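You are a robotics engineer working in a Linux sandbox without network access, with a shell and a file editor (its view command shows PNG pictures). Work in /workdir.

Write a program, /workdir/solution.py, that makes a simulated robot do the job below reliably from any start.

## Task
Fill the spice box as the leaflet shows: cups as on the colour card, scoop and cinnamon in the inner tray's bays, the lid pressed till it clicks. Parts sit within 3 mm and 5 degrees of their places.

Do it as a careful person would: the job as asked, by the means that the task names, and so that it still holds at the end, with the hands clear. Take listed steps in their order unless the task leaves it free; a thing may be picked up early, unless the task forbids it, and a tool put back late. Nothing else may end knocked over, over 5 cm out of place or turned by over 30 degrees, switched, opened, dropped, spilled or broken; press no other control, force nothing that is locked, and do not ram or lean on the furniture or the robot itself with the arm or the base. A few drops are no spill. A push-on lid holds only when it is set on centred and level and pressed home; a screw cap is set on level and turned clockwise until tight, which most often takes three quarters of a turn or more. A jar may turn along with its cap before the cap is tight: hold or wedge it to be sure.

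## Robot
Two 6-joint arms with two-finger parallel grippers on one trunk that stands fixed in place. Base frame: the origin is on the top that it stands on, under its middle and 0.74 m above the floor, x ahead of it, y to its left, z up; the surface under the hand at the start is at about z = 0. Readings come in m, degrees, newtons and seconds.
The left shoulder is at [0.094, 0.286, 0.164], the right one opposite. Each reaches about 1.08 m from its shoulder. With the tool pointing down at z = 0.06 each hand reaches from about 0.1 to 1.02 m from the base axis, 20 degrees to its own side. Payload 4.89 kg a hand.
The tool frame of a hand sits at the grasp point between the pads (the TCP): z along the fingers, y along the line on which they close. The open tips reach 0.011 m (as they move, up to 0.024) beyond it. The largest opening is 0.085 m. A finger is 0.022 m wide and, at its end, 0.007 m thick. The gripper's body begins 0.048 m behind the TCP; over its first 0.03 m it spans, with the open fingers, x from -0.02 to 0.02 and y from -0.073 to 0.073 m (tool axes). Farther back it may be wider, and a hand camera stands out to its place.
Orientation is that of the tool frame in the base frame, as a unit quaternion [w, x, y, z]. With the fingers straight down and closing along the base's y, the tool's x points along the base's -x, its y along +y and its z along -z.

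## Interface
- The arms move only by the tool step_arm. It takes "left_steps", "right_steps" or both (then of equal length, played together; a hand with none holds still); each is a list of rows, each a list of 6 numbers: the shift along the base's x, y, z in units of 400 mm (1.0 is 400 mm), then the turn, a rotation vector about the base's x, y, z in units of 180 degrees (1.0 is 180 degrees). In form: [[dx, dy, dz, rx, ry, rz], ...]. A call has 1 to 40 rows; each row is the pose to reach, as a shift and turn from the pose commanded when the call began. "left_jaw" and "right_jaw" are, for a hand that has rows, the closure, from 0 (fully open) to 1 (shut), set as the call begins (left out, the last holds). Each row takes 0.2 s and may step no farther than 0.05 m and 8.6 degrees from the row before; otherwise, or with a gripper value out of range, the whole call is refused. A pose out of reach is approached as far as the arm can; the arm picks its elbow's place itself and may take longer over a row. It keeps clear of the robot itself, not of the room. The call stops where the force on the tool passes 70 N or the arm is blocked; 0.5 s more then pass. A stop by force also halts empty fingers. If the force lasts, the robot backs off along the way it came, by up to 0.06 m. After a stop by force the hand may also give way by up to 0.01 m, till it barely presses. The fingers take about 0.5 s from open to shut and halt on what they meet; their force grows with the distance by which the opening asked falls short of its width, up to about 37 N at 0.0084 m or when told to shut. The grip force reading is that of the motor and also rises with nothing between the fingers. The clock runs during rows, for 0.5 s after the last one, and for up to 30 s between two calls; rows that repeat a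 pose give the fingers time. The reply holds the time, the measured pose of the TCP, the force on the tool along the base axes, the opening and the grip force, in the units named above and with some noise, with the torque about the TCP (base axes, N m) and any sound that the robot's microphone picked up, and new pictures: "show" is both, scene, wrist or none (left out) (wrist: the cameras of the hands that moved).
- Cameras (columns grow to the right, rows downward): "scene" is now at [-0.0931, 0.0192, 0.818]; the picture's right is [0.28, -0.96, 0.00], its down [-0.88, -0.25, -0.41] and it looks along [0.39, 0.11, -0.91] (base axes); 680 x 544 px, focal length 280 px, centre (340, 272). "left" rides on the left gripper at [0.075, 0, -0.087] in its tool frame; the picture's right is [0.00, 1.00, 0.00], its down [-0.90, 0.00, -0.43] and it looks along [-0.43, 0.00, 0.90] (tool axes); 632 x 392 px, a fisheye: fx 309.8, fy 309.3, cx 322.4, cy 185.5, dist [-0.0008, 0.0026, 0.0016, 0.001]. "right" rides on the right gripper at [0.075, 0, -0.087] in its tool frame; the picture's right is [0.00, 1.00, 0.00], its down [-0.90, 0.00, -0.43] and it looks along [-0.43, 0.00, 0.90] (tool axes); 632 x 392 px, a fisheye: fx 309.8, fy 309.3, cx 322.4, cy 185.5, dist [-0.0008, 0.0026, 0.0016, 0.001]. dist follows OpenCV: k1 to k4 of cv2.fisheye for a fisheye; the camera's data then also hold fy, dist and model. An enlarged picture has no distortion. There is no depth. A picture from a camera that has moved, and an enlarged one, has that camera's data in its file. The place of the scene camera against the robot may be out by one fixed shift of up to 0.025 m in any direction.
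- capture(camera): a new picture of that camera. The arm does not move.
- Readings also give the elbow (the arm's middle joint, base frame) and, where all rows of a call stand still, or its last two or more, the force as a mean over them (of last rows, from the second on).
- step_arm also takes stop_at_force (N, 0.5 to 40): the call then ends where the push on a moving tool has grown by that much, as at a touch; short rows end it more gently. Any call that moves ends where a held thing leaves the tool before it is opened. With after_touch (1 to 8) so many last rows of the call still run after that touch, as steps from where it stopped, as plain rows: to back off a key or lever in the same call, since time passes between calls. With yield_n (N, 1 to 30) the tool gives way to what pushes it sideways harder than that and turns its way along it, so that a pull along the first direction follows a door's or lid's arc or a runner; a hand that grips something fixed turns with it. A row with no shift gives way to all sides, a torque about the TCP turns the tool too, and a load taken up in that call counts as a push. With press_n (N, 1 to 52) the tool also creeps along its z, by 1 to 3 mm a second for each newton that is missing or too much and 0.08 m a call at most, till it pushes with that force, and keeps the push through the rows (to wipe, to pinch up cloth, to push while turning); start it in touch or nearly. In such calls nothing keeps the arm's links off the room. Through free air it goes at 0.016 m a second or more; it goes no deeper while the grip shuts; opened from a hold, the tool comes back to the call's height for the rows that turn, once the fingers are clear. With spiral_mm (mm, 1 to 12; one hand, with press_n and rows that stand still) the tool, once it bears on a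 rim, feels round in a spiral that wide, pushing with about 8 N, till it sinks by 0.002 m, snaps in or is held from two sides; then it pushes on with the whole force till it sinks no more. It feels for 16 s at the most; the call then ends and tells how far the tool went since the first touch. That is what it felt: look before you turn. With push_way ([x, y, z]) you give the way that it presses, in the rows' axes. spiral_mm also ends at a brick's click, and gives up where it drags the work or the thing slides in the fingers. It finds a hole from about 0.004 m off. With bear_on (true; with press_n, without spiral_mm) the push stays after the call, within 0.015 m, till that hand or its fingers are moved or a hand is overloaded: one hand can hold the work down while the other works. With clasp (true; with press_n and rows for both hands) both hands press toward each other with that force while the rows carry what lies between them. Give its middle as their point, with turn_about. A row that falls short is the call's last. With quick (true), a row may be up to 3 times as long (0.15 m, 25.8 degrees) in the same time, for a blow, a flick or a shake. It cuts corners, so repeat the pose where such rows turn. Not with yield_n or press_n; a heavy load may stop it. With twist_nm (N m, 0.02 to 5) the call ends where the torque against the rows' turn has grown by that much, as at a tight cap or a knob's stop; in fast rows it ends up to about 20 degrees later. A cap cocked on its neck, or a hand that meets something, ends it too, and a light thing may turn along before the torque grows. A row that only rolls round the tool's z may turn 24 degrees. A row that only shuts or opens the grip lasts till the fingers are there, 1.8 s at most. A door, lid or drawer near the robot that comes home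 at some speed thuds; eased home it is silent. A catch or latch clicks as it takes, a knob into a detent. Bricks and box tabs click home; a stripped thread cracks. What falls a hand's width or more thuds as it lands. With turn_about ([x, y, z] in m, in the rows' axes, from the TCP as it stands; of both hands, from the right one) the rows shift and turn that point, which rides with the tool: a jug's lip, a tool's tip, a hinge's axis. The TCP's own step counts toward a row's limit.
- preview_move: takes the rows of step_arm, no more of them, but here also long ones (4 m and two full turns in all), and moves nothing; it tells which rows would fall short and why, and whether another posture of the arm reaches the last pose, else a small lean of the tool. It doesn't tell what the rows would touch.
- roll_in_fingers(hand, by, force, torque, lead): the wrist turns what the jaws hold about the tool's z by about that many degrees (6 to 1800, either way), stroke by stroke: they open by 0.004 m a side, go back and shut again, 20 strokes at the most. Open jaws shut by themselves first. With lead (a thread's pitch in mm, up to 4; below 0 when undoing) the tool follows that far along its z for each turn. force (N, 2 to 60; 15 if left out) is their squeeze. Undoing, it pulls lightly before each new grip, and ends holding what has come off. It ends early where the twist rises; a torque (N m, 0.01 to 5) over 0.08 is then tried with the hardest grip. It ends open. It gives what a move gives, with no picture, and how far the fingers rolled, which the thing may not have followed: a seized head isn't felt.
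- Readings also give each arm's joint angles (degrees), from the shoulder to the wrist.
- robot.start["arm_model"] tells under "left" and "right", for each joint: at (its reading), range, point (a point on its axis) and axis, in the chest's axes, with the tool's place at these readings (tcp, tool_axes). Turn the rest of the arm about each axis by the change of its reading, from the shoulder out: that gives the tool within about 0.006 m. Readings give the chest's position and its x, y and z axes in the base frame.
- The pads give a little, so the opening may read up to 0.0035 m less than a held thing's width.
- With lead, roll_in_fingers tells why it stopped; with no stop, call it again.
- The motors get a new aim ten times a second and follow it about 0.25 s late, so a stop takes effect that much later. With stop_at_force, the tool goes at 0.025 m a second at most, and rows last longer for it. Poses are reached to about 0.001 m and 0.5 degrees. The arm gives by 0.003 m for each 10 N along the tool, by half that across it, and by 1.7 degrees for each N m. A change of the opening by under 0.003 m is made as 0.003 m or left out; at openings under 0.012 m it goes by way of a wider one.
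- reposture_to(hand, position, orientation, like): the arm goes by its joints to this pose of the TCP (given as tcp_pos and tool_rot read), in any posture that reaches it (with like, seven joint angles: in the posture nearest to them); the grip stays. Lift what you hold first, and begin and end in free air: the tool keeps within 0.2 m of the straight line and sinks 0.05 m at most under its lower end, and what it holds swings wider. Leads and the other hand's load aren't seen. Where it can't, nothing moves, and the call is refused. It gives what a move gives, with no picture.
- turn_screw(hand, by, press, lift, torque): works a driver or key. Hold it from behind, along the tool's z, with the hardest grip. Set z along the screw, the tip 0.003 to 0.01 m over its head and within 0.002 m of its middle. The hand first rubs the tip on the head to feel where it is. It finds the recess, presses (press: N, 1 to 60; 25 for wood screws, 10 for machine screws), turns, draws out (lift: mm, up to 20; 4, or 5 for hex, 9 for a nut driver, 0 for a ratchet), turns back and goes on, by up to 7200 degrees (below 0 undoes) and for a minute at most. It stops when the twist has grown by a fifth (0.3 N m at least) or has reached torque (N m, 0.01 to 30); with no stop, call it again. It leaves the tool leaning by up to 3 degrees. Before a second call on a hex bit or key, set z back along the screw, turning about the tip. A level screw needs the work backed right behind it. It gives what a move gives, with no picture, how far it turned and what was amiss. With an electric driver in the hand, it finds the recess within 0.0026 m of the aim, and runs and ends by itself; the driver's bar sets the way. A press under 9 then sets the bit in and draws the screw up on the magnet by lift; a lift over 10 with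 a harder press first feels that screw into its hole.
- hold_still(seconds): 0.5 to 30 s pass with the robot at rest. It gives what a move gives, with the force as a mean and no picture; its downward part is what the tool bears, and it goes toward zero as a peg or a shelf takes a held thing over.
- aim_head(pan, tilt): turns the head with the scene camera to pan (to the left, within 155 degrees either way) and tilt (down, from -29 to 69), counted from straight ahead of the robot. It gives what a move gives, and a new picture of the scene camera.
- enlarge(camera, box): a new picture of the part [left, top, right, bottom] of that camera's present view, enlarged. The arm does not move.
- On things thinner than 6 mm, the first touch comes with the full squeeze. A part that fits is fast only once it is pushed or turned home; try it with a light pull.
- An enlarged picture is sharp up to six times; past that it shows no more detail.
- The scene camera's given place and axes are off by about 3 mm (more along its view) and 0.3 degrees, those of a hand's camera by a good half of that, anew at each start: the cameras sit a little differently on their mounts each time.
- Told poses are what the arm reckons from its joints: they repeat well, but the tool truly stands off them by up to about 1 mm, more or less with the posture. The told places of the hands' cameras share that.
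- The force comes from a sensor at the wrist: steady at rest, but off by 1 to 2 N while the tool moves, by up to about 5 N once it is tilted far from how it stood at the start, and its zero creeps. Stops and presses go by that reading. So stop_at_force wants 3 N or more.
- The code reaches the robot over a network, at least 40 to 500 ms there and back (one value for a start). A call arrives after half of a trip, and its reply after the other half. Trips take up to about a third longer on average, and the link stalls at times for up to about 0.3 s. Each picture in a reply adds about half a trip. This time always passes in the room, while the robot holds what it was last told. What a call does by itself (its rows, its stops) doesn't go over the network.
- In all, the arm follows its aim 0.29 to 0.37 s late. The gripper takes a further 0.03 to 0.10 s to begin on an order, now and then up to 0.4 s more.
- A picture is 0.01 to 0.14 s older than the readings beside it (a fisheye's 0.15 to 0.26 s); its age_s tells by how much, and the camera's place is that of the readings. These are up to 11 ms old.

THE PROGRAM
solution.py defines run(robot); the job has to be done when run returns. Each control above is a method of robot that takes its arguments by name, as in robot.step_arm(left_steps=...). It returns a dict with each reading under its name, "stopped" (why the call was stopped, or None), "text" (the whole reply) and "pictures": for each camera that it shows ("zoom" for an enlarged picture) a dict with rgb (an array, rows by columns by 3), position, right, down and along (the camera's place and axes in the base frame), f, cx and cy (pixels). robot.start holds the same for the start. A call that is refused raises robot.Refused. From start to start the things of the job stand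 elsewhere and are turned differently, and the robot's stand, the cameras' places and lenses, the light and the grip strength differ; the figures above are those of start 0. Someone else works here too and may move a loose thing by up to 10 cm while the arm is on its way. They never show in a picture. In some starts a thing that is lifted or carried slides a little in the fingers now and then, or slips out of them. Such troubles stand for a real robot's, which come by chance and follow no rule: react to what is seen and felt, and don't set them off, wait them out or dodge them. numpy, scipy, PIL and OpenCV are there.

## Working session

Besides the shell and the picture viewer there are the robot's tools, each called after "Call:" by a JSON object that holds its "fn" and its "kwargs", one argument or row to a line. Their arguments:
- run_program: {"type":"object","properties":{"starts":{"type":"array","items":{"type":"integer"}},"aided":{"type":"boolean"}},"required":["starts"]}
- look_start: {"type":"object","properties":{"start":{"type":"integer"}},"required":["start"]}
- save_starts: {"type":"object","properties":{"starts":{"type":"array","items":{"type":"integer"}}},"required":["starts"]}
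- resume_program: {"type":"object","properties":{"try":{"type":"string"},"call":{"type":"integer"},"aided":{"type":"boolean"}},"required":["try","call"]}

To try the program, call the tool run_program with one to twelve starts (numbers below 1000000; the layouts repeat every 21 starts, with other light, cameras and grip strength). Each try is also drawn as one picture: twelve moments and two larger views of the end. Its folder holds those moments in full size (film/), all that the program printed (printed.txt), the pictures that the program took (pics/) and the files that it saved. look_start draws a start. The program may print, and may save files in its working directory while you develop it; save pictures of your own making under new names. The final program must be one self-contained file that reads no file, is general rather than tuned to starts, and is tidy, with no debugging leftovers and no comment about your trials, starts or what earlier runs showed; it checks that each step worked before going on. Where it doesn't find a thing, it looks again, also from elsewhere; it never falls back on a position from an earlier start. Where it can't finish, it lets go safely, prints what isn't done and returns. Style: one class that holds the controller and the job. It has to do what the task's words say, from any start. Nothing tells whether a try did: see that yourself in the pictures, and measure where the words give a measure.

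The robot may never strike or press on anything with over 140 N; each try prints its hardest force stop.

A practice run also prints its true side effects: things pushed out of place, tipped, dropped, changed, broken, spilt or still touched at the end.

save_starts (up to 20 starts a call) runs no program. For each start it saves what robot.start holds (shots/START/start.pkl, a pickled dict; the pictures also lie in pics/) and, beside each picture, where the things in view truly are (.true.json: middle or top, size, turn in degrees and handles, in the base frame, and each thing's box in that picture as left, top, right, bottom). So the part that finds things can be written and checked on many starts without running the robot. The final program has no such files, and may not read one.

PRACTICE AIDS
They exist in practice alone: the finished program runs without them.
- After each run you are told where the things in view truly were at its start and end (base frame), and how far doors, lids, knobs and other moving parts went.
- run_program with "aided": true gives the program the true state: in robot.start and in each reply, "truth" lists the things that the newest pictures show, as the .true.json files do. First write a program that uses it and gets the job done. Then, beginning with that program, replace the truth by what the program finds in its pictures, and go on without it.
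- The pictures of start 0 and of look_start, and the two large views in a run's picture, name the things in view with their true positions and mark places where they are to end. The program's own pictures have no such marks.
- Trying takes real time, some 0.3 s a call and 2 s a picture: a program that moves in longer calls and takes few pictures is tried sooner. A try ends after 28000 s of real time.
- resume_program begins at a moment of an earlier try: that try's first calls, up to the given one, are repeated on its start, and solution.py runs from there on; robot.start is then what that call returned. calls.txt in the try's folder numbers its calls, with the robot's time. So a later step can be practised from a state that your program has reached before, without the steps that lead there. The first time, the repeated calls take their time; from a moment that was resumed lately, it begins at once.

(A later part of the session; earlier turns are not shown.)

```bash
cd /workdir; ls; wc -l dev/sol.py dev/hook.py; cat runs/016_start0/printed.txt | head -200
```

```text
dev
pics
runs
shots
solution.py
start0
  832 dev/sol.py
   66 dev/hook.py
  898 total
   5    8.3   fit #1 find cinnamon [0.4256 -0.1514 0.0001 15 -0] q 0.80 d(-1.0 0.7 0.1 -0.4 -0.0 0.0) err(1.6 1.6 0.1 0.1deg) col 0.9
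   9   14.3   fit #3 find tray [0.1760 -0.1428 0.0008 11 0] q 0.85 d(0.6 -1.8 0.8 0.1 0.0 0.0) err(1.0 -0.8 0.8 -0.2deg) col 3.7
  10   14.3   fit #4 find scoop [0.4805 -0.2486 -0.0001 158 -0] q 0.78 d(-1.1 -0.5 -0.1 -0.8 0.0 -0.0) err(1.5 0.4 -0.1 1.0deg) col 0.5
  14   20.3   fit #6 find box [0.2727 0.1208 0.0006 -0 0] q 1.00 d(-0.8 0.6 0.6 -0.0 0.0 0.0) err(-0.3 1.8 0.6) col 1.3
  15   20.3   fit #7 find chilli [0.4664 0.1803 0.0000 -0 -0] q 0.97 d(-0.6 0.2 0.0 -0.0 -0.0 -0.0) err(0.4 1.3 0.0) col 0.9
  16   20.3   fit #8 find tray [0.1762 -0.1423 0.0001 11 0] q 0.86 d(0.4 -0.3 0.1 -0.1 0.0 0.0) err(1.2 -0.3 0.1 -0.1deg) col 3.0
  17   20.3   fit #9 find lid [0.4748 0.0112 0.0003 0 -0] q 0.86 d(0.3 -0.1 0.3 -0.0 -0.0 -0.0) err(1.8 1.2 0.3) col 0.6
  21   26.5   fit #11 find tray [0.1755 -0.1413 0.0009 11 -0] q 0.95 d(-0.0 0.4 0.9 0.1 -0.0 -0.0) err(0.5 0.7 0.9 -0.1deg) col 0.7
  26   37.2   fit #13 find salt [0.4511 0.3765 0.0004 0 -0] q 0.83 d(0.1 0.0 0.4 0.0 -0.0 0.0) err(-3.9 -2.5 0.4) col 0.3
  27   37.2   fit #14 find cardamom [0.2912 0.4174 0.0004 0 -0] q 1.00 d(0.3 0.5 0.4 0.0 -0.0 0.0) err(-2.8 -1.6 0.4) col 0.8
  28   37.2   fit #15 find cumin [0.1087 0.2785 0.0005 -0 0] q 0.99 d(0.1 0.5 0.5 -0.0 0.0 0.0) err(-2.3 -1.5 0.5) col 1.2
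  29   37.2   fit #16 find coriander [0.2487 0.3092 0.0001 0 -0] q 0.97 d(0.3 0.3 0.1 0.0 -0.0 0.0) err(-2.3 -0.8 0.1) col 0.7
  30   37.2   fit #17 find mustard [-0.0273 0.0045 0.0000 0 -0] q 0.57 d(0.2 0.9 0.0 -0.0 -0.0 -0.0) err(-493.3 -273.5 0.0) col 2.5
  34   42.5   fit #19 find mustard [0.4645 0.2763 0.0005 -0 -0] q 1.00 d(0.3 0.1 0.5 -0.0 -0.0 0.0) err(-1.5 -1.7 0.5) col 0.6
  41   48.9   fit #22 find turmeric [0.4396 0.5095 0.0002 -0 0] q 1.00 d(0.0 0.2 0.2 -0.0 -0.0 0.0) err(0.6 -1.5 0.2) col 0.8
  45   54.9   preview left hand would fall short: row 6, 7 (row 6: joint 6 at its end (1 is at the shoulder); short by 0.006 m and 111.0 degrees; anothe
  46   54.9   preview left hand would fall short: row 6, 7, 8 (row 6: joint 6 at its end (1 is at the shoulder); short by 0.005 m and 121.0 degrees; ano
  55   65.0 calib left [-0.   0.   0.1] [0. 0. 0.] err(-1.5 -1.3 0.0)
  57   65.0 PICK salt left w 0.03 [0.4511 0.3765 0.0498 -45 0]
  59   70.0   fit #29 pick salt [0.4528 0.3782 0.0003 0 0] q 0.97 d(1.6 1.7 0.3 -0.0 0.0 -0.0) err(-2.2 -0.8 0.3) col 0.7
  63   75.8   fit #30 pick salt [0.4512 0.3770 0.0002 0 -0] q 0.84 d(-1.5 -1.2 0.2 -0.0 -0.0 -0.0) err(-1.8 -1.0 0.2) col 1.2
  63   75.8   picked True w 0.0304 dz -0.5
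  63   75.8   to [0.2727 0.1208 0.0538 -45 0] 
  66   81.5   fit #31 check_load salt [0.2720 0.1179 0.0902 -1 -0] q 0.85 d(-0.0 0.5 0.6 -0.1 -0.0 -0.0) err(-2.0 -1.1 1.2) col 1.2
  66   81.5   fit #31 place box [0.2716 0.1179 0.0010 -0 0] q 1.00 d(0.1 0.2 1.0 0.0 0.0 -0.0) err(-1.4 -1.1 1.0) col 1.0
  69   88.9   let go [0.2727 0.1184 0.0532 -45 0] F [0.0, 0.1, 0.3] w 0.0304
  76   96.7   fit #33 inspect salt [0.2717 0.1169 0.0037 -0 0] q 0.85 d(0.1 -1.0 -0.3 -0.0 0.0 0.0) err(-1.3 -1.1 -0.3) col 0.5
  76   96.7   inspect salt(0.1 -1.0)
  78   96.7 PICK cardamom left w 0.054 [0.2919 0.4174 0.0311 0 5]
  80  101.0   fit #34 pick cardamom [0.2927 0.4177 0.0007 0 -0] q 0.97 d(1.5 0.3 0.7 0.0 -0.0 -0.0) err(-1.3 -1.3 0.7) col 1.0
  84  107.0   fit #35 pick cardamom [0.2927 0.4174 0.0005 0 -0] q 0.98 d(0.0 -0.3 0.5 0.0 -0.0 0.0) err(-1.3 -0.6 0.5) col 1.4
  84  107.0   picked True w 0.0547 dz 0.6
  84  107.0   to [0.3207 0.4000 0.0311 0 5] spot
  87  110.5   fit #36 check_load cardamom [0.3210 0.3994 0.0907 0 -0] q 1.00 d(0.3 0.0 0.4 0.0 -0.0 0.0) err(-1.0 -1.6 0.7) col 1.5
  90  116.4   STOP stopped in row 6 (left hand): the force on the tool changed by as much as was asked; the commanded pose now li [0.3214, 0.401, 0.0316] [0.0, -0.5, -0.1] 0.0547
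  90  118.5   let go [0.3214 0.4010 0.0316 0 5] F [0.0, -0.5, -0.1] w 0.0547
  94  122.4 PICK cardamom left w 0.03 [0.3200 0.4000 0.0498 -15 0]
  96  124.6   fit #37 pick cardamom [0.3199 0.3997 0.0002 -0 0] q 1.00 d(-0.1 -0.3 0.2 -0.0 0.0 -0.0) err(-1.1 -1.3 0.2) col 0.9
 100  130.2   fit #38 pick cardamom [0.3202 0.3985 0.0006 -0 -0] q 0.71 d(0.3 -1.2 0.6 -0.0 -0.0 -0.0) err(-1.8 -1.5 0.6 TILT 2) col 2.2
 100  130.2   picked True w 0.0308 dz 0.4
 100  130.2   to [0.3011 0.0668 0.0538 -30 0] 
 103  135.9   fit #39 check_load cardamom [0.3006 0.0671 0.0896 -15 -0] q 0.55 d(-0.1 0.2 0.3 -0.2 -0.0 -0.0) err(-2.4 -1.9 0.6 TILT 2) col 1.2
 103  135.9   fit #39 place box [0.2723 0.1182 0.0006 -0 -0] q 0.89 d(0.6 0.3 0.6 -0.0 -0.0 0.0) err(-0.7 -0.8 0.6) col 0.9
 106  141.6   STOP stopped in row 5 (left hand): the force on the tool changed by as much as was asked; the commanded pose now li [0.3018, 0.0678, 0.056] [-0.2, -0.1, -0.6] 0.0308
 106  143.3   let go [0.3018 0.0678 0.0560 -30 0] F [-0.2, -0.1, -0.6] w 0.0308
 112  149.2   fit #41 inspect box [0.2715 0.1179 -0.0001 -0 -0] q 1.00 d(-0.8 -0.4 -0.1 0.0 -0.0 0.0) err(-1.5 -1.1 -0.1) col 0.8
 112  149.2   fit #41 inspect cardamom [0.3013 0.0662 0.0043 -15 -0] q 0.84 d(0.3 -0.5 0.3 -0.0 -0.0 -0.0) err(-1.7 -0.8 0.3) col 0.8
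 112  149.2   inspect salt(0.1 -0.9) card(0.3 -0.5)
 114  149.2 PICK chilli left w 0.03 [0.4664 0.1803 0.0498 0 0]
 116  153.3   fit #42 pick chilli [0.4645 0.1774 0.0003 -0 -0] q 0.98 d(-1.9 -2.9 0.3 -0.0 -0.0 -0.0) err(-1.5 -1.6 0.3) col 0.9
 120  158.9   fit #43 pick chilli [0.4644 0.1762 0.0006 0 -0] q 1.00 d(-0.1 -1.2 0.6 0.0 -0.0 0.0) err(-0.6 -1.8 0.6) col 2.4
 120  158.9   picked True w 0.0308 dz 0.2
 120  158.9   to [0.2420 0.0668 0.0538 30 0] 
 123  164.0   fit #44 check_load chilli [0.2423 0.0681 0.0907 30 0] q 0.83 d(-0.0 0.7 0.4 -0.2 -0.0 0.0) err(0.3 -0.9 0.7) col 2.5
 123  164.0   fit #44 place box [0.2736 0.1183 0.0007 -0 0] q 1.00 d(2.2 0.4 0.7 0.0 0.0 0.0) err(0.6 -0.7 0.7) col 0.9
 126  169.7   STOP stopped in row 6 (left hand): the force on the tool changed by as much as was asked; the commanded pose now li [0.2438, 0.0676, 0.055] [-0.5, 0.6, -0.3] 0.0304
 126  171.7   let go [0.2438 0.0676 0.0550 30 0] F [-0.5, 0.6, -0.3] w 0.0304
 132  179.0   fit #46 inspect box [0.2715 0.1175 -0.0001 -0 -0] q 1.00 d(-2.1 -0.8 -0.1 0.0 -0.0 0.0) err(-1.5 -1.5 -0.1) col 0.6
 132  179.0   fit #46 inspect chilli [0.2439 0.0654 0.0045 30 0] q 0.90 d(1.9 -1.0 0.5 0.0 0.0 -0.0) err(-2.1 -1.6 0.5) col 1.0
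 132  179.0   inspect salt(0.1 -1.0) card(0.3 -0.5) chil(1.9 -1.0)
 134  179.0 PICK chilli left w 0.03 [0.2439 0.0654 0.0538 -90 0]
 136  182.4   fit #47 pick chilli [0.2433 0.0671 0.0041 30 -0] q 0.89 d(-0.6 1.7 0.1 0.0 -0.0 -0.0) err(-2.7 0.1 0.1) col 0.9
 140  188.3   fit #48 pick chilli [0.2401 0.0667 0.0046 30 0] q 0.77 d(-3.2 -0.4 0.6 -0.0 0.0 -0.0) err(-1.9 -0.3 0.6) col 2.9
 140  188.3   picked True w 0.03 dz 0.1
 140  188.3   to [0.2420 0.0664 0.0538 -150 0] 
 143  193.1   fit #49 check_load chilli [0.2419 0.0646 0.0904 -31 0] q 0.81 d(0.2 -2.1 0.1 0.0 -0.0 -0.0) err(-2.1 1.6 0.4) col 3.5
 143  193.1   fit #49 place box [0.2701 0.1190 0.0006 -0 0] q 0.89 d(-1.5 1.5 0.6 0.0 0.0 0.0) err(-0.9 1.0 0.6) col 0.9
 146  200.8   let go [0.2429 0.0675 0.0542 -150 -0] F [0.4, 0.2, 1.8] w 0.0304
 152  208.5   fit #51 inspect box [0.2698 0.1163 0.0000 -0 -0] q 1.00 d(-0.3 -2.8 0.0 0.0 -0.0 0.0) err(-1.2 -1.7 0.0) col 0.6
 152  208.5   fit #51 inspect cardamom [0.2990 0.0643 0.0043 -15 -0] q 0.88 d(-0.5 -0.3 0.3 0.0 -0.0 -0.0) err(-2.0 -1.7 0.3) col 0.9
 152  208.5   fit #51 inspect chilli [0.2419 0.0649 0.0045 -31 0] q 0.89 d(1.6 -0.3 0.5 -0.0 0.0 -0.0) err(-2.1 -1.1 0.5) col 0.9
 152  208.5   inspect salt(0.3 -0.9) card(-0.2 -0.8) chil(1.6 -0.3)
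 154  208.5 PICK chilli left w 0.03 [0.2419 0.0649 0.0538 -150 0]
 156  213.5   fit #52 pick chilli [0.2424 0.0673 0.0041 -31 0] q 0.74 d(0.6 2.5 0.1 -0.0 0.0 -0.0) err(-1.6 1.3 0.1) col 2.8
 160  219.4   fit #53 pick chilli [0.2408 0.0668 0.0039 -31 -0] q 0.83 d(-1.6 -0.5 -0.1 -0.0 -0.0 0.0) err(-3.2 0.8 0.9 TILT 3) col 2.9
 160  219.4   picked True w 0.0304 dz 0.0
 160  219.4   to [0.2403 0.0652 0.0538 -150 0] 
 163  222.9   fit #54 check_load chilli [0.2401 0.0653 0.0901 -30 -0] q 0.77 d(-0.1 0.9 0.1 -0.0 -0.0 -0.0) err(-2.9 1.3 1.1 TILT 2) col 3.4
 163  222.9   fit #54 place box [0.2700 0.1168 0.0006 -0 0] q 0.90 d(0.3 0.5 0.6 -0.0 0.0 0.0) err(-1.0 0.8 0.6) col 0.9
 166  230.5   let go [0.2426 0.0658 0.0540 -150 -0] F [-0.1, 0.5, 1.9] w 0.0304
 172  238.2   fit #56 inspect box [0.2700 0.1143 0.0000 -0 -0] q 1.00 d(-0.1 -2.5 0.0 0.0 -0.0 0.0) err(-1.0 -1.7 0.0) col 0.9
 172  238.2   fit #56 inspect salt [0.2702 0.1139 0.0036 -0 0] q 0.85 d(-0.1 0.5 -0.4 0.0 0.0 0.0) err(-1.8 -1.1 -0.4) col 0.3
 172  238.2   fit #56 inspect cardamom [0.2996 0.0630 0.0043 -15 -0] q 0.88 d(0.4 0.7 0.3 0.0 -0.0 -0.0) err(-1.4 -1.0 0.3) col 0.7
 172  238.2   fit #56 inspect chilli [0.2425 0.0628 0.0045 -30 0] q 0.89 d(2.0 -0.4 0.5 0.0 0.0 -0.0) err(-1.5 -1.2 0.5) col 0.7
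 172  238.2   inspect salt(0.2 -0.4) card(0.1 -0.1) chil(2.0 -0.4)
 174  238.2 PICK chilli left w 0.03 [0.2425 0.0628 0.0538 -150 0]
 176  243.3   fit #57 pick chilli [0.2428 0.0654 0.0042 -30 0] q 0.73 d(0.3 2.6 0.2 -0.0 0.0 -0.0) err(-1.2 1.4 0.2) col 2.7
 180  249.1   fit #58 pick chilli [0.2412 0.0659 0.0044 -30 0] q 0.74 d(-1.5 0.5 0.4 0.0 0.0 -0.0) err(-1.8 0.9 0.4) col 2.7
 180  249.1   picked True w 0.03 dz -0.2
 180  249.1   to [0.2405 0.0632 0.0538 -150 0] 
 183  252.6   fit #59 check_load chilli [0.2404 0.0640 0.0897 -30 -0] q 0.82 d(0.1 0.5 0.4 -0.3 0.0 -0.0) err(-1.6 1.0 0.7) col 3.5
 183  252.6   fit #59 place box [0.2696 0.1142 0.0005 -0 0] q 0.90 d(-0.4 -0.1 0.5 -0.0 0.0 0.0) err(-1.4 1.2 0.5) col 0.9
 186  260.0   let go [0.2423 0.0627 0.0535 -150 0] F [0.2, 0.4, 2.7] w 0.03
 192  267.7   fit #61 inspect box [0.2692 0.1136 -0.0000 -0 -0] q 1.00 d(-0.4 -0.6 -0.0 0.0 -0.0 0.0) err(-1.8 -1.4 -0.0) col 0.8
 192  267.7   fit #61 inspect cardamom [0.2993 0.0627 0.0042 -15 -0] q 0.88 d(0.5 0.4 0.2 -0.0 -0.0 -0.0) err(-1.7 -1.3 0.2) col 0.9
 192  267.7   fit #61 inspect chilli [0.2410 0.0612 0.0045 -30 0] q 0.91 d(1.2 -1.3 0.5 -0.0 0.0 -0.0) err(-2.0 -0.8 0.5) col 0.7
 192  267.7   inspect salt(0.3 -0.1) card(0.6 0.2) chil(1.2 -1.3)
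 194  267.7 PICK chilli left w 0.03 [0.2410 0.0612 0.0538 -90 0]
 196  271.1   fit #62 pick chilli [0.2406 0.0629 0.0042 -30 -0] q 0.89 d(-0.4 1.7 0.2 -0.0 -0.0 0.0) err(-2.4 0.9 0.2) col 1.0
 200  276.9   fit #63 pick chilli [0.2371 0.0616 0.0045 -30 -0] q 0.79 d(-3.4 -1.3 0.5 -0.0 -0.0 -0.0) err(-2.9 -0.4 0.5) col 2.9
 200  276.9   picked True w 0.03 dz 0.6
 200  276.9   to [0.2397 0.0625 0.0538 -150 0] 
 203  281.8   fit #64 check_load chilli [0.2401 0.0609 0.0899 -90 0] q 0.56 d(0.9 -2.5 0.2 0.1 -0.0 -0.0) err(-1.9 1.9 -0.1 TILT 2) col 4.0
 203  281.8   fit #64 place box [0.2684 0.1146 0.0005 -0 0] q 0.89 d(-0.8 1.0 0.5 -0.0 0.0 0.0) err(-1.6 0.6 0.5) col 1.0
 206  287.5   STOP stopped in row 5 (left hand): the force on the tool changed by as much as was asked; the commanded pose now li [0.2405, 0.064, 0.0544] [-0.4, 0.6, 0.2] 0.0304
 206  289.4   let go [0.2405 0.0640 0.0544 -150 0] F [-0.4, 0.6, 0.2] w 0.0304
 212  296.9   fit #66 inspect box [0.2684 0.1122 -0.0002 -0 -0] q 1.00 d(-0.0 -2.5 -0.2 -0.0 -0.0 0.0) err(-1.6 -1.8 -0.2) col 0.8
 212  296.9   fit #66 inspect cardamom [0.2977 0.0608 0.0042 -15 -0] q 0.89 d(-0.8 -0.4 0.2 -0.0 -0.0 -0.0) err(-1.3 -1.2 0.2) col 0.8
 212  296.9   fit #66 inspect chilli [0.2387 0.0602 0.0044 -90 -0] q 0.89 d(-0.2 -0.8 0.4 0.0 -0.0 -0.0) err(-1.3 -0.8 0.4) col 0.9
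 212  296.9   inspect salt(0.3 -0.1) card(-0.2 -0.2) chil(-0.2 -0.8)
 214  296.9 PICK turmeric left w 0.03 [0.4396 0.5095 0.0498 -30 0]
 216  301.8   fit #67 pick turmeric [0.4378 0.5104 0.0001 0 -0] q 1.00 d(-1.7 0.9 0.1 0.0 -0.0 -0.0) err(-1.2 -0.6 0.1) col 2.0
 220  307.4   fit #68 pick turmeric [0.4373 0.5094 0.0006 0 -0] q 0.82 d(-0.6 -1.0 0.6 0.0 -0.0 -0.0) err(-1.7 -1.6 0.6 TILT 2) col 4.2
 220  307.4   picked True w 0.0308 dz 0.0
 220  307.4   to [0.2094 0.1122 0.0538 -30 0] 
 223  314.1   fit #69 check_load turmeric [0.2089 0.1117 0.0904 1 0] q 0.77 d(0.2 0.2 0.5 0.9 -0.0 -0.0) err(-2.1 -1.3 0.4) col 3.5
 223  314.1   fit #69 place box [0.2689 0.1120 0.0005 -0 -0] q 1.00 d(0.6 -0.1 0.5 -0.0 -0.0 0.0) err(-1.1 -2.0 0.5) col 1.0
 226  319.8   STOP stopped in row 6 (left hand): the force on the tool changed by as much as was asked; the commanded pose now li [0.2102, 0.1131, 0.0563] [0.1, 0.0, -1.0] 0.0308
 226  321.7   let go [0.2102 0.1131 0.0563 -30 -0] F [0.1, 0.0, -1.0] w 0.0308
 233  328.8   fit #71 inspect box [0.2682 0.1123 0.0001 -0 -0] q 1.00 d(-0.7 0.2 0.1 0.0 -0.0 0.0) err(-1.8 -1.7 0.1) col 0.9
 233  328.8   fit #71 inspect turmeric [0.2093 0.1107 0.0040 1 0] q 0.81 d(0.1 -1.6 -0.0 -0.0 0.0 0.0) err(-1.7 -1.3 -0.0) col 1.4
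 233  328.8   inspect salt(0.1 -0.1) card(-0.2 -0.3) chil(-0.1 -0.9) turm(0.1 -1.6)
 235  328.8 PICK cumin left w 0.054 [0.1096 0.2752 0.0330 -75 25]
 237  332.7   fit #72 pick cumin [0.1093 0.2785 -0.0000 -0 -0] q 0.99 d(0.5 0.0 -0.0 -0.0 -0.0 -0.0) err(-1.7 -1.5 -0.0) col 0.8
 241  338.9   fit #73 pick cumin [0.1075 0.2782 0.0002 -0 -0] q 1.00 d(-1.8 -0.4 0.2 0.0 -0.0 -0.0) err(-1.5 -0.8 0.2) col 0.6
 241  338.9   picked True w 0.0551 dz 0.6
 241  338.9   to [0.0966 0.1591 0.0330 -165 25] spot
 244  345.0   fit #74 check_load cumin [0.0994 0.1596 0.0893 -89 0] q 0.98 d(-0.7 -0.6 -0.0 0.1 0.0 -0.0) err(-1.6 0.6 0.3) col 0.8
 247  350.9   STOP stopped in row 6 (left hand): the force on the tool changed by as much as was asked; the commanded pose now li [0.0975, 0.1588, 0.0338] [0.6, 0.5, 0.2] 0.0551
 247  352.9   let go [0.0975 0.1588 0.0338 -165 25] F [0.6, 0.5, 0.2] w 0.0551
 251  357.2 PICK cumin left w 0.03 [0.1000 0.1600 0.0498 -90 0]
 253  361.0   fit #75 pick cumin [0.0998 0.1602 0.0002 -89 -0] q 0.93 d(-0.2 0.2 0.2 0.0 -0.0 -0.0) err(-2.2 0.2 0.2) col 0.6
 257  366.9   fit #76 pick cumin [0.0981 0.1603 0.0004 -89 -0] q 0.67 d(-1.7 0.2 0.4 0.0 -0.0 0.0) err(-2.9 0.3 0.4 TILT 2) col 1.7
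 257  366.9   picked True w 0.0304 dz 0.4
 257  366.9   to [0.2387 0.1634 0.0538 -90 0] 
 260  371.4   fit #77 check_load cumin [0.2389 0.1624 0.0898 -89 -0] q 0.63 d(0.1 -0.8 0.2 -0.0 -0.0 -0.0) err(-2.1 0.4 0.8 TILT 2) col 1.4
 260  371.4   fit #77 place box [0.2674 0.1130 0.0008 -0 -0] q 1.00 d(-0.8 0.7 0.8 -0.0 -0.0 0.0) err(-2.6 -1.0 0.8) col 0.7
 263  377.0   STOP stopped in row 5 (left hand): the force on the tool changed by as much as was asked; the commanded pose now li [0.2394, 0.1646, 0.0564] [-0.3, 0.3, -0.9] 0.0304
 263  378.7   let go [0.2394 0.1646 0.0564 -90 -0] F [-0.3, 0.3, -0.9] w 0.0304
 269  384.9   fit #79 inspect box [0.2681 0.1120 -0.0000 -0 -0] q 1.00 d(0.7 -0.9 -0.0 0.0 -0.0 -0.0) err(-1.9 -2.0 -0.0) col 2.3
 269  384.9   fit #79 inspect cumin [0.2381 0.1619 0.0044 -89 0] q 0.83 d(-0.4 -1.2 0.4 0.0 0.0 -0.0) err(-1.9 -1.1 0.4) col 1.0
 269  384.9   inspect salt(0.2 0.0) card(-0.1 -0.2) chil(-0.1 -0.9) turm(0.2 -1.6) cumi(-0.4 -1.2)
 271  384.9 PICK coriander left w 0.054 [0.2494 0.3088 0.0311 -30 5]
 273  388.6   fit #80 pick coriander [0.2500 0.3092 0.0010 0 -0] q 0.98 d(1.3 0.0 1.0 -0.0 -0.0 -0.0) err(-1.0 -0.8 1.0) col 0.7
 277  394.9   fit #81 pick coriander [0.2494 0.3087 0.0004 0 -0] q 1.00 d(-0.7 -0.5 0.4 0.0 -0.0 -0.0) err(-1.6 -1.3 0.4) col 1.1
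 277  394.9   picked True w 0.0547 dz -0.6
 277  394.9   to [0.2802 0.2793 0.0311 -75 5] spot
 280  399.4   fit #82 check_load coriander [0.2802 0.2801 0.0898 -45 -0] q 0.91 d(-0.4 -0.4 0.1 -0.0 -0.0 -0.0) err(-1.8 0.1 0.8) col 1.0
 283  405.3   STOP stopped in row 6 (left hand): the force on the tool changed by as much as was asked; the commanded pose now li [0.282, 0.2795, 0.0309] [-0.1, 0.1, 0.3] 0.0547
 283  407.4   let go [0.2820 0.2795 0.0309 -75 5] F [-0.1, 0.1, 0.3] w 0.0547
 287  411.3 PICK coriander left w 0.03 [0.2800 0.2800 0.0498 30 0]
 289  415.9   fit #83 pick coriander [0.2817 0.2786 0.0003 -45 -0] q 1.00 d(1.7 -1.4 0.3 0.0 -0.0 0.0) err(-0.3 -1.4 0.3) col 1.0
 293  421.9   fit #84 pick coriander [0.2811 0.2779 0.0006 -45 -0] q 0.96 d(-0.5 -0.7 0.6 -0.0 -0.0 0.0) err(0.1 -1.1 0.6) col 2.4
 293  421.9   picked True w 0.03 dz 0.1
 293  421.9   to [0.2976 0.1631 0.0538 30 0] 
 296  426.2   fit #85 check_load coriander [0.2980 0.1618 0.0905 -45 -0] q 0.88 d(0.3 -0.4 0.8 -0.0 -0.0 0.0) err(-0.0 -1.2 0.5) col 1.7
 296  426.2   fit #85 place box [0.2701 0.1124 0.0009 -0 -0] q 0.88 d(2.1 0.4 0.9 0.0 -0.0 -0.0) err(0.1 -1.6 0.9) col 0.8
 299  431.9   STOP stopped in row 4 (left hand): the force on the tool changed by as much as was asked; the commanded pose now li [0.2993, 0.1649, 0.0558] [-0.4, 0.1, -0.7] 0.03
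 299  433.5   let go [0.2993 0.1649 0.0558 30 -0] F [-0.4, 0.1, -0.7] w 0.03
 305  440.8   fit #87 inspect box [0.2681 0.1121 -0.0001 -0 -0] q 1.00 d(-2.0 -0.3 -0.1 -0.0 -0.0 0.0) err(-1.9 -1.9 -0.1) col 2.3
 305  440.8   fit #87 inspect coriander [0.2974 0.1641 0.0041 -45 0] q 0.86 d(-0.2 0.9 0.1 -0.0 0.0 0.0) err(-1.6 -1.9 0.1) col 0.5
 305  440.8   inspect salt(0.3 -0.1) card(-0.1 -0.2) chil(-0.1 -0.9) turm(0.2 -1.6) cumi(-0.4 -1.3) cori(-0.2 0.9)
 307  440.8 PICK turmeric left w 0.03 [0.2094 0.1105 0.0538 -150 0]
 309  445.6   fit #88 pick turmeric [0.2096 0.1129 0.0040 1 0] q 0.84 d(0.3 2.4 -0.0 -0.0 0.0 -0.0) err(-1.4 0.9 -0.0) col 1.4
 313  451.5   fit #89 pick turmeric [0.2083 0.1139 0.0044 1 0] q 0.81 d(-1.3 1.0 0.4 -0.0 0.0 -0.0) err(-0.7 0.9 0.4) col 3.6
 313  451.5   picked True w 0.03 dz 0.1
 313  451.5   to [0.2091 0.1121 0.0538 -150 0] 
 316  455.0   fit #90 check_load turmeric [0.2096 0.1125 0.0910 1 0] q 0.80 d(0.5 -0.1 0.5 -0.0 0.0 -0.0) err(-0.4 1.5 2.0 TILT 2) col 3.1
 316  455.0   fit #90 place box [0.2666 0.1147 0.0004 -0 -0] q 0.90 d(-1.5 2.6 0.4 -0.0 -0.0 -0.0) err(-1.4 0.7 0.4) col 1.1
 319  460.7   STOP stopped in row 6 (left hand): the force on the tool changed by as much as was asked; the commanded pose now li [0.2096, 0.1127, 0.0545] [0.5, -0.1, -0.2] 0.03
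 319  462.7   let go [0.2096 0.1127 0.0545 -150 -0] F [0.5, -0.1, -0.2] w 0.03
 325  470.3   fit #92 inspect box [0.2668 0.1127 0.0003 -0 -0] q 1.00 d(0.2 -2.0 0.3 0.0 -0.0 0.0) err(-1.2 -1.3 0.3) col 2.3
 325  470.3   fit #92 inspect cardamom [0.2957 0.0608 0.0043 -15 -0] q 0.86 d(-0.4 -0.5 0.3 -0.0 -0.0 -0.0) err(-1.3 -1.2 0.3) col 0.9
 325  470.3   fit #92 inspect chilli [0.2368 0.0608 0.0044 -90 -0] q 0.90 d(-0.4 0.1 0.4 -0.0 -0.0 -0.0) err(-1.2 -1.2 0.4) col 0.9
 325  470.3   fit #92 inspect turmeric [0.2060 0.1118 0.0039 1 0] q 0.84 d(-1.8 -0.9 -0.1 -0.0 0.0 0.0) err(-2.0 -1.2 -0.1) col 1.4
 325  470.3   fit #92 inspect cumin [0.2376 0.1629 0.0044 -89 0] q 0.88 d(0.7 0.4 0.4 0.0 0.0 -0.0) err(-1.4 -1.1 0.4) col 1.1
 325  470.3   fit #92 inspect coriander [0.2969 0.1643 0.0041 -45 0] q 0.86 d(0.8 -0.4 0.1 0.0 0.0 0.0) err(-1.1 -1.7 0.1) col 0.6
 325  470.3   inspect salt(0.5 -0.1) card(-0.6 -0.8) chil(-0.5 -0.8) turm(-1.8 -0.9) cumi(0.3 -0.9) cori(0.6 0.5)
 327  470.3 PICK turmeric left w 0.03 [0.2060 0.1118 0.0538 -15 0]
 329  474.0   fit #93 pick turmeric [0.2077 0.1117 0.0039 1 0] q 0.64 d(1.7 -0.1 -0.1 0.0 0.0 -0.0) err(-0.3 -1.3 -0.1) col 10.9
 333  479.8   fit #94 pick turmeric [0.2086 0.1098 0.0038 1 0] q 0.68 d(1.0 -2.0 -0.2 0.0 0.0 0.0) err(0.6 -2.2 -0.2) col 4.3
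 333  479.8   picked True w 0.03 dz -0.2
 333  479.8   to [0.2078 0.1127 0.0538 -30 0] 
 336  483.5   fit #95 check_load turmeric [0.2064 0.1133 0.0903 -13 -0] q 0.84 d(-1.5 0.5 0.4 -0.0 -0.0 0.0) err(-1.6 -1.7 0.3) col 3.3
 336  483.5   fit #95 place box [0.2670 0.1126 0.0007 -0 -0] q 0.98 d(0.2 -0.1 0.7 -0.0 -0.0 0.0) err(-1.0 -1.4 0.7) col 1.6
 339  489.2   STOP stopped in row 6 (left hand): the force on the tool changed by as much as was asked; the commanded pose now li [0.2092, 0.1134, 0.0551] [0.2, 0.6, -1.1] 0.0304
 339  491.1   let go [0.2092 0.1134 0.0551 -30 0] F [0.2, 0.6, -1.1] w 0.0304
 345  497.0   fit #97 inspect box [0.2665 0.1126 0.0001 -0 -0] q 1.00 d(-0.4 -0.1 0.1 -0.0 -0.0 -0.0) err(-1.5 -1.4 0.1) col 2.4
 345  497.0   fit #97 inspect turmeric [0.2078 0.1113 0.0040 -14 0] q 0.83 d(0.2 -1.2 -0.0 -0.0 0.0 -0.0) err(-1.2 -1.7 -0.0) col 1.3
 345  497.0   inspect salt(0.4 -0.1) card(-0.5 -0.7) chil(-0.4 -0.7) turm(0.2 -1.2) cumi(0.3 -0.9) cori(0.6 0.5)
 347  497.0 PICK mustard left w 0.03 [0.4645 0.2763 0.0498 -30 0]
 349  500.9   fit #98 pick mustard [0.4642 0.2775 0.0002 -0 -0] q 0.98 d(-0.3 1.2 0.2 0.0 -0.0 0.0) err(-1.8 -0.5 0.2) col 0.8
 353  506.6   fit #99 pick mustard [0.4635 0.2768 0.0006 -0 -0] q 0.98 d(-0.7 -0.7 0.6 0.0 -0.0 -0.0) err(-1.5 -1.2 0.6) col 1.4
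 353  506.6   picked True w 0.0304 dz 0.2
 353  506.6   to [0.3255 0.1126 0.0538 -30 0] 
 356  511.5   fit #100 check_load mustard [0.3259 0.1126 0.0905 -0 -0] q 0.92 d(0.1 -0.1 0.5 -0.3 -0.0 -0.0) err(-1.1 -1.4 0.5) col 1.2
 356  511.5   fit #100 place box [0.2672 0.1125 0.0010 -0 0] q 0.89 d(0.6 -0.0 1.0 -0.0 0.0 -0.0) err(-0.8 -1.5 1.0) col 1.0
 359  517.3   STOP stopped in row 6 (left hand): the force on the tool changed by as much as was asked; the commanded pose now li [0.3276, 0.1136, 0.0554] [-0.4, 0.3, -0.7] 0.0304
 359  519.2   let go [0.3276 0.1136 0.0554 -30 -0] F [-0.4, 0.3, -0.7] w 0.0304
 365  525.2   fit #102 inspect box [0.2667 0.1126 -0.0003 -0 -0] q 1.00 d(-0.5 0.1 -0.3 0.0 -0.0 -0.0) err(-1.3 -1.4 -0.3) col 2.2
```

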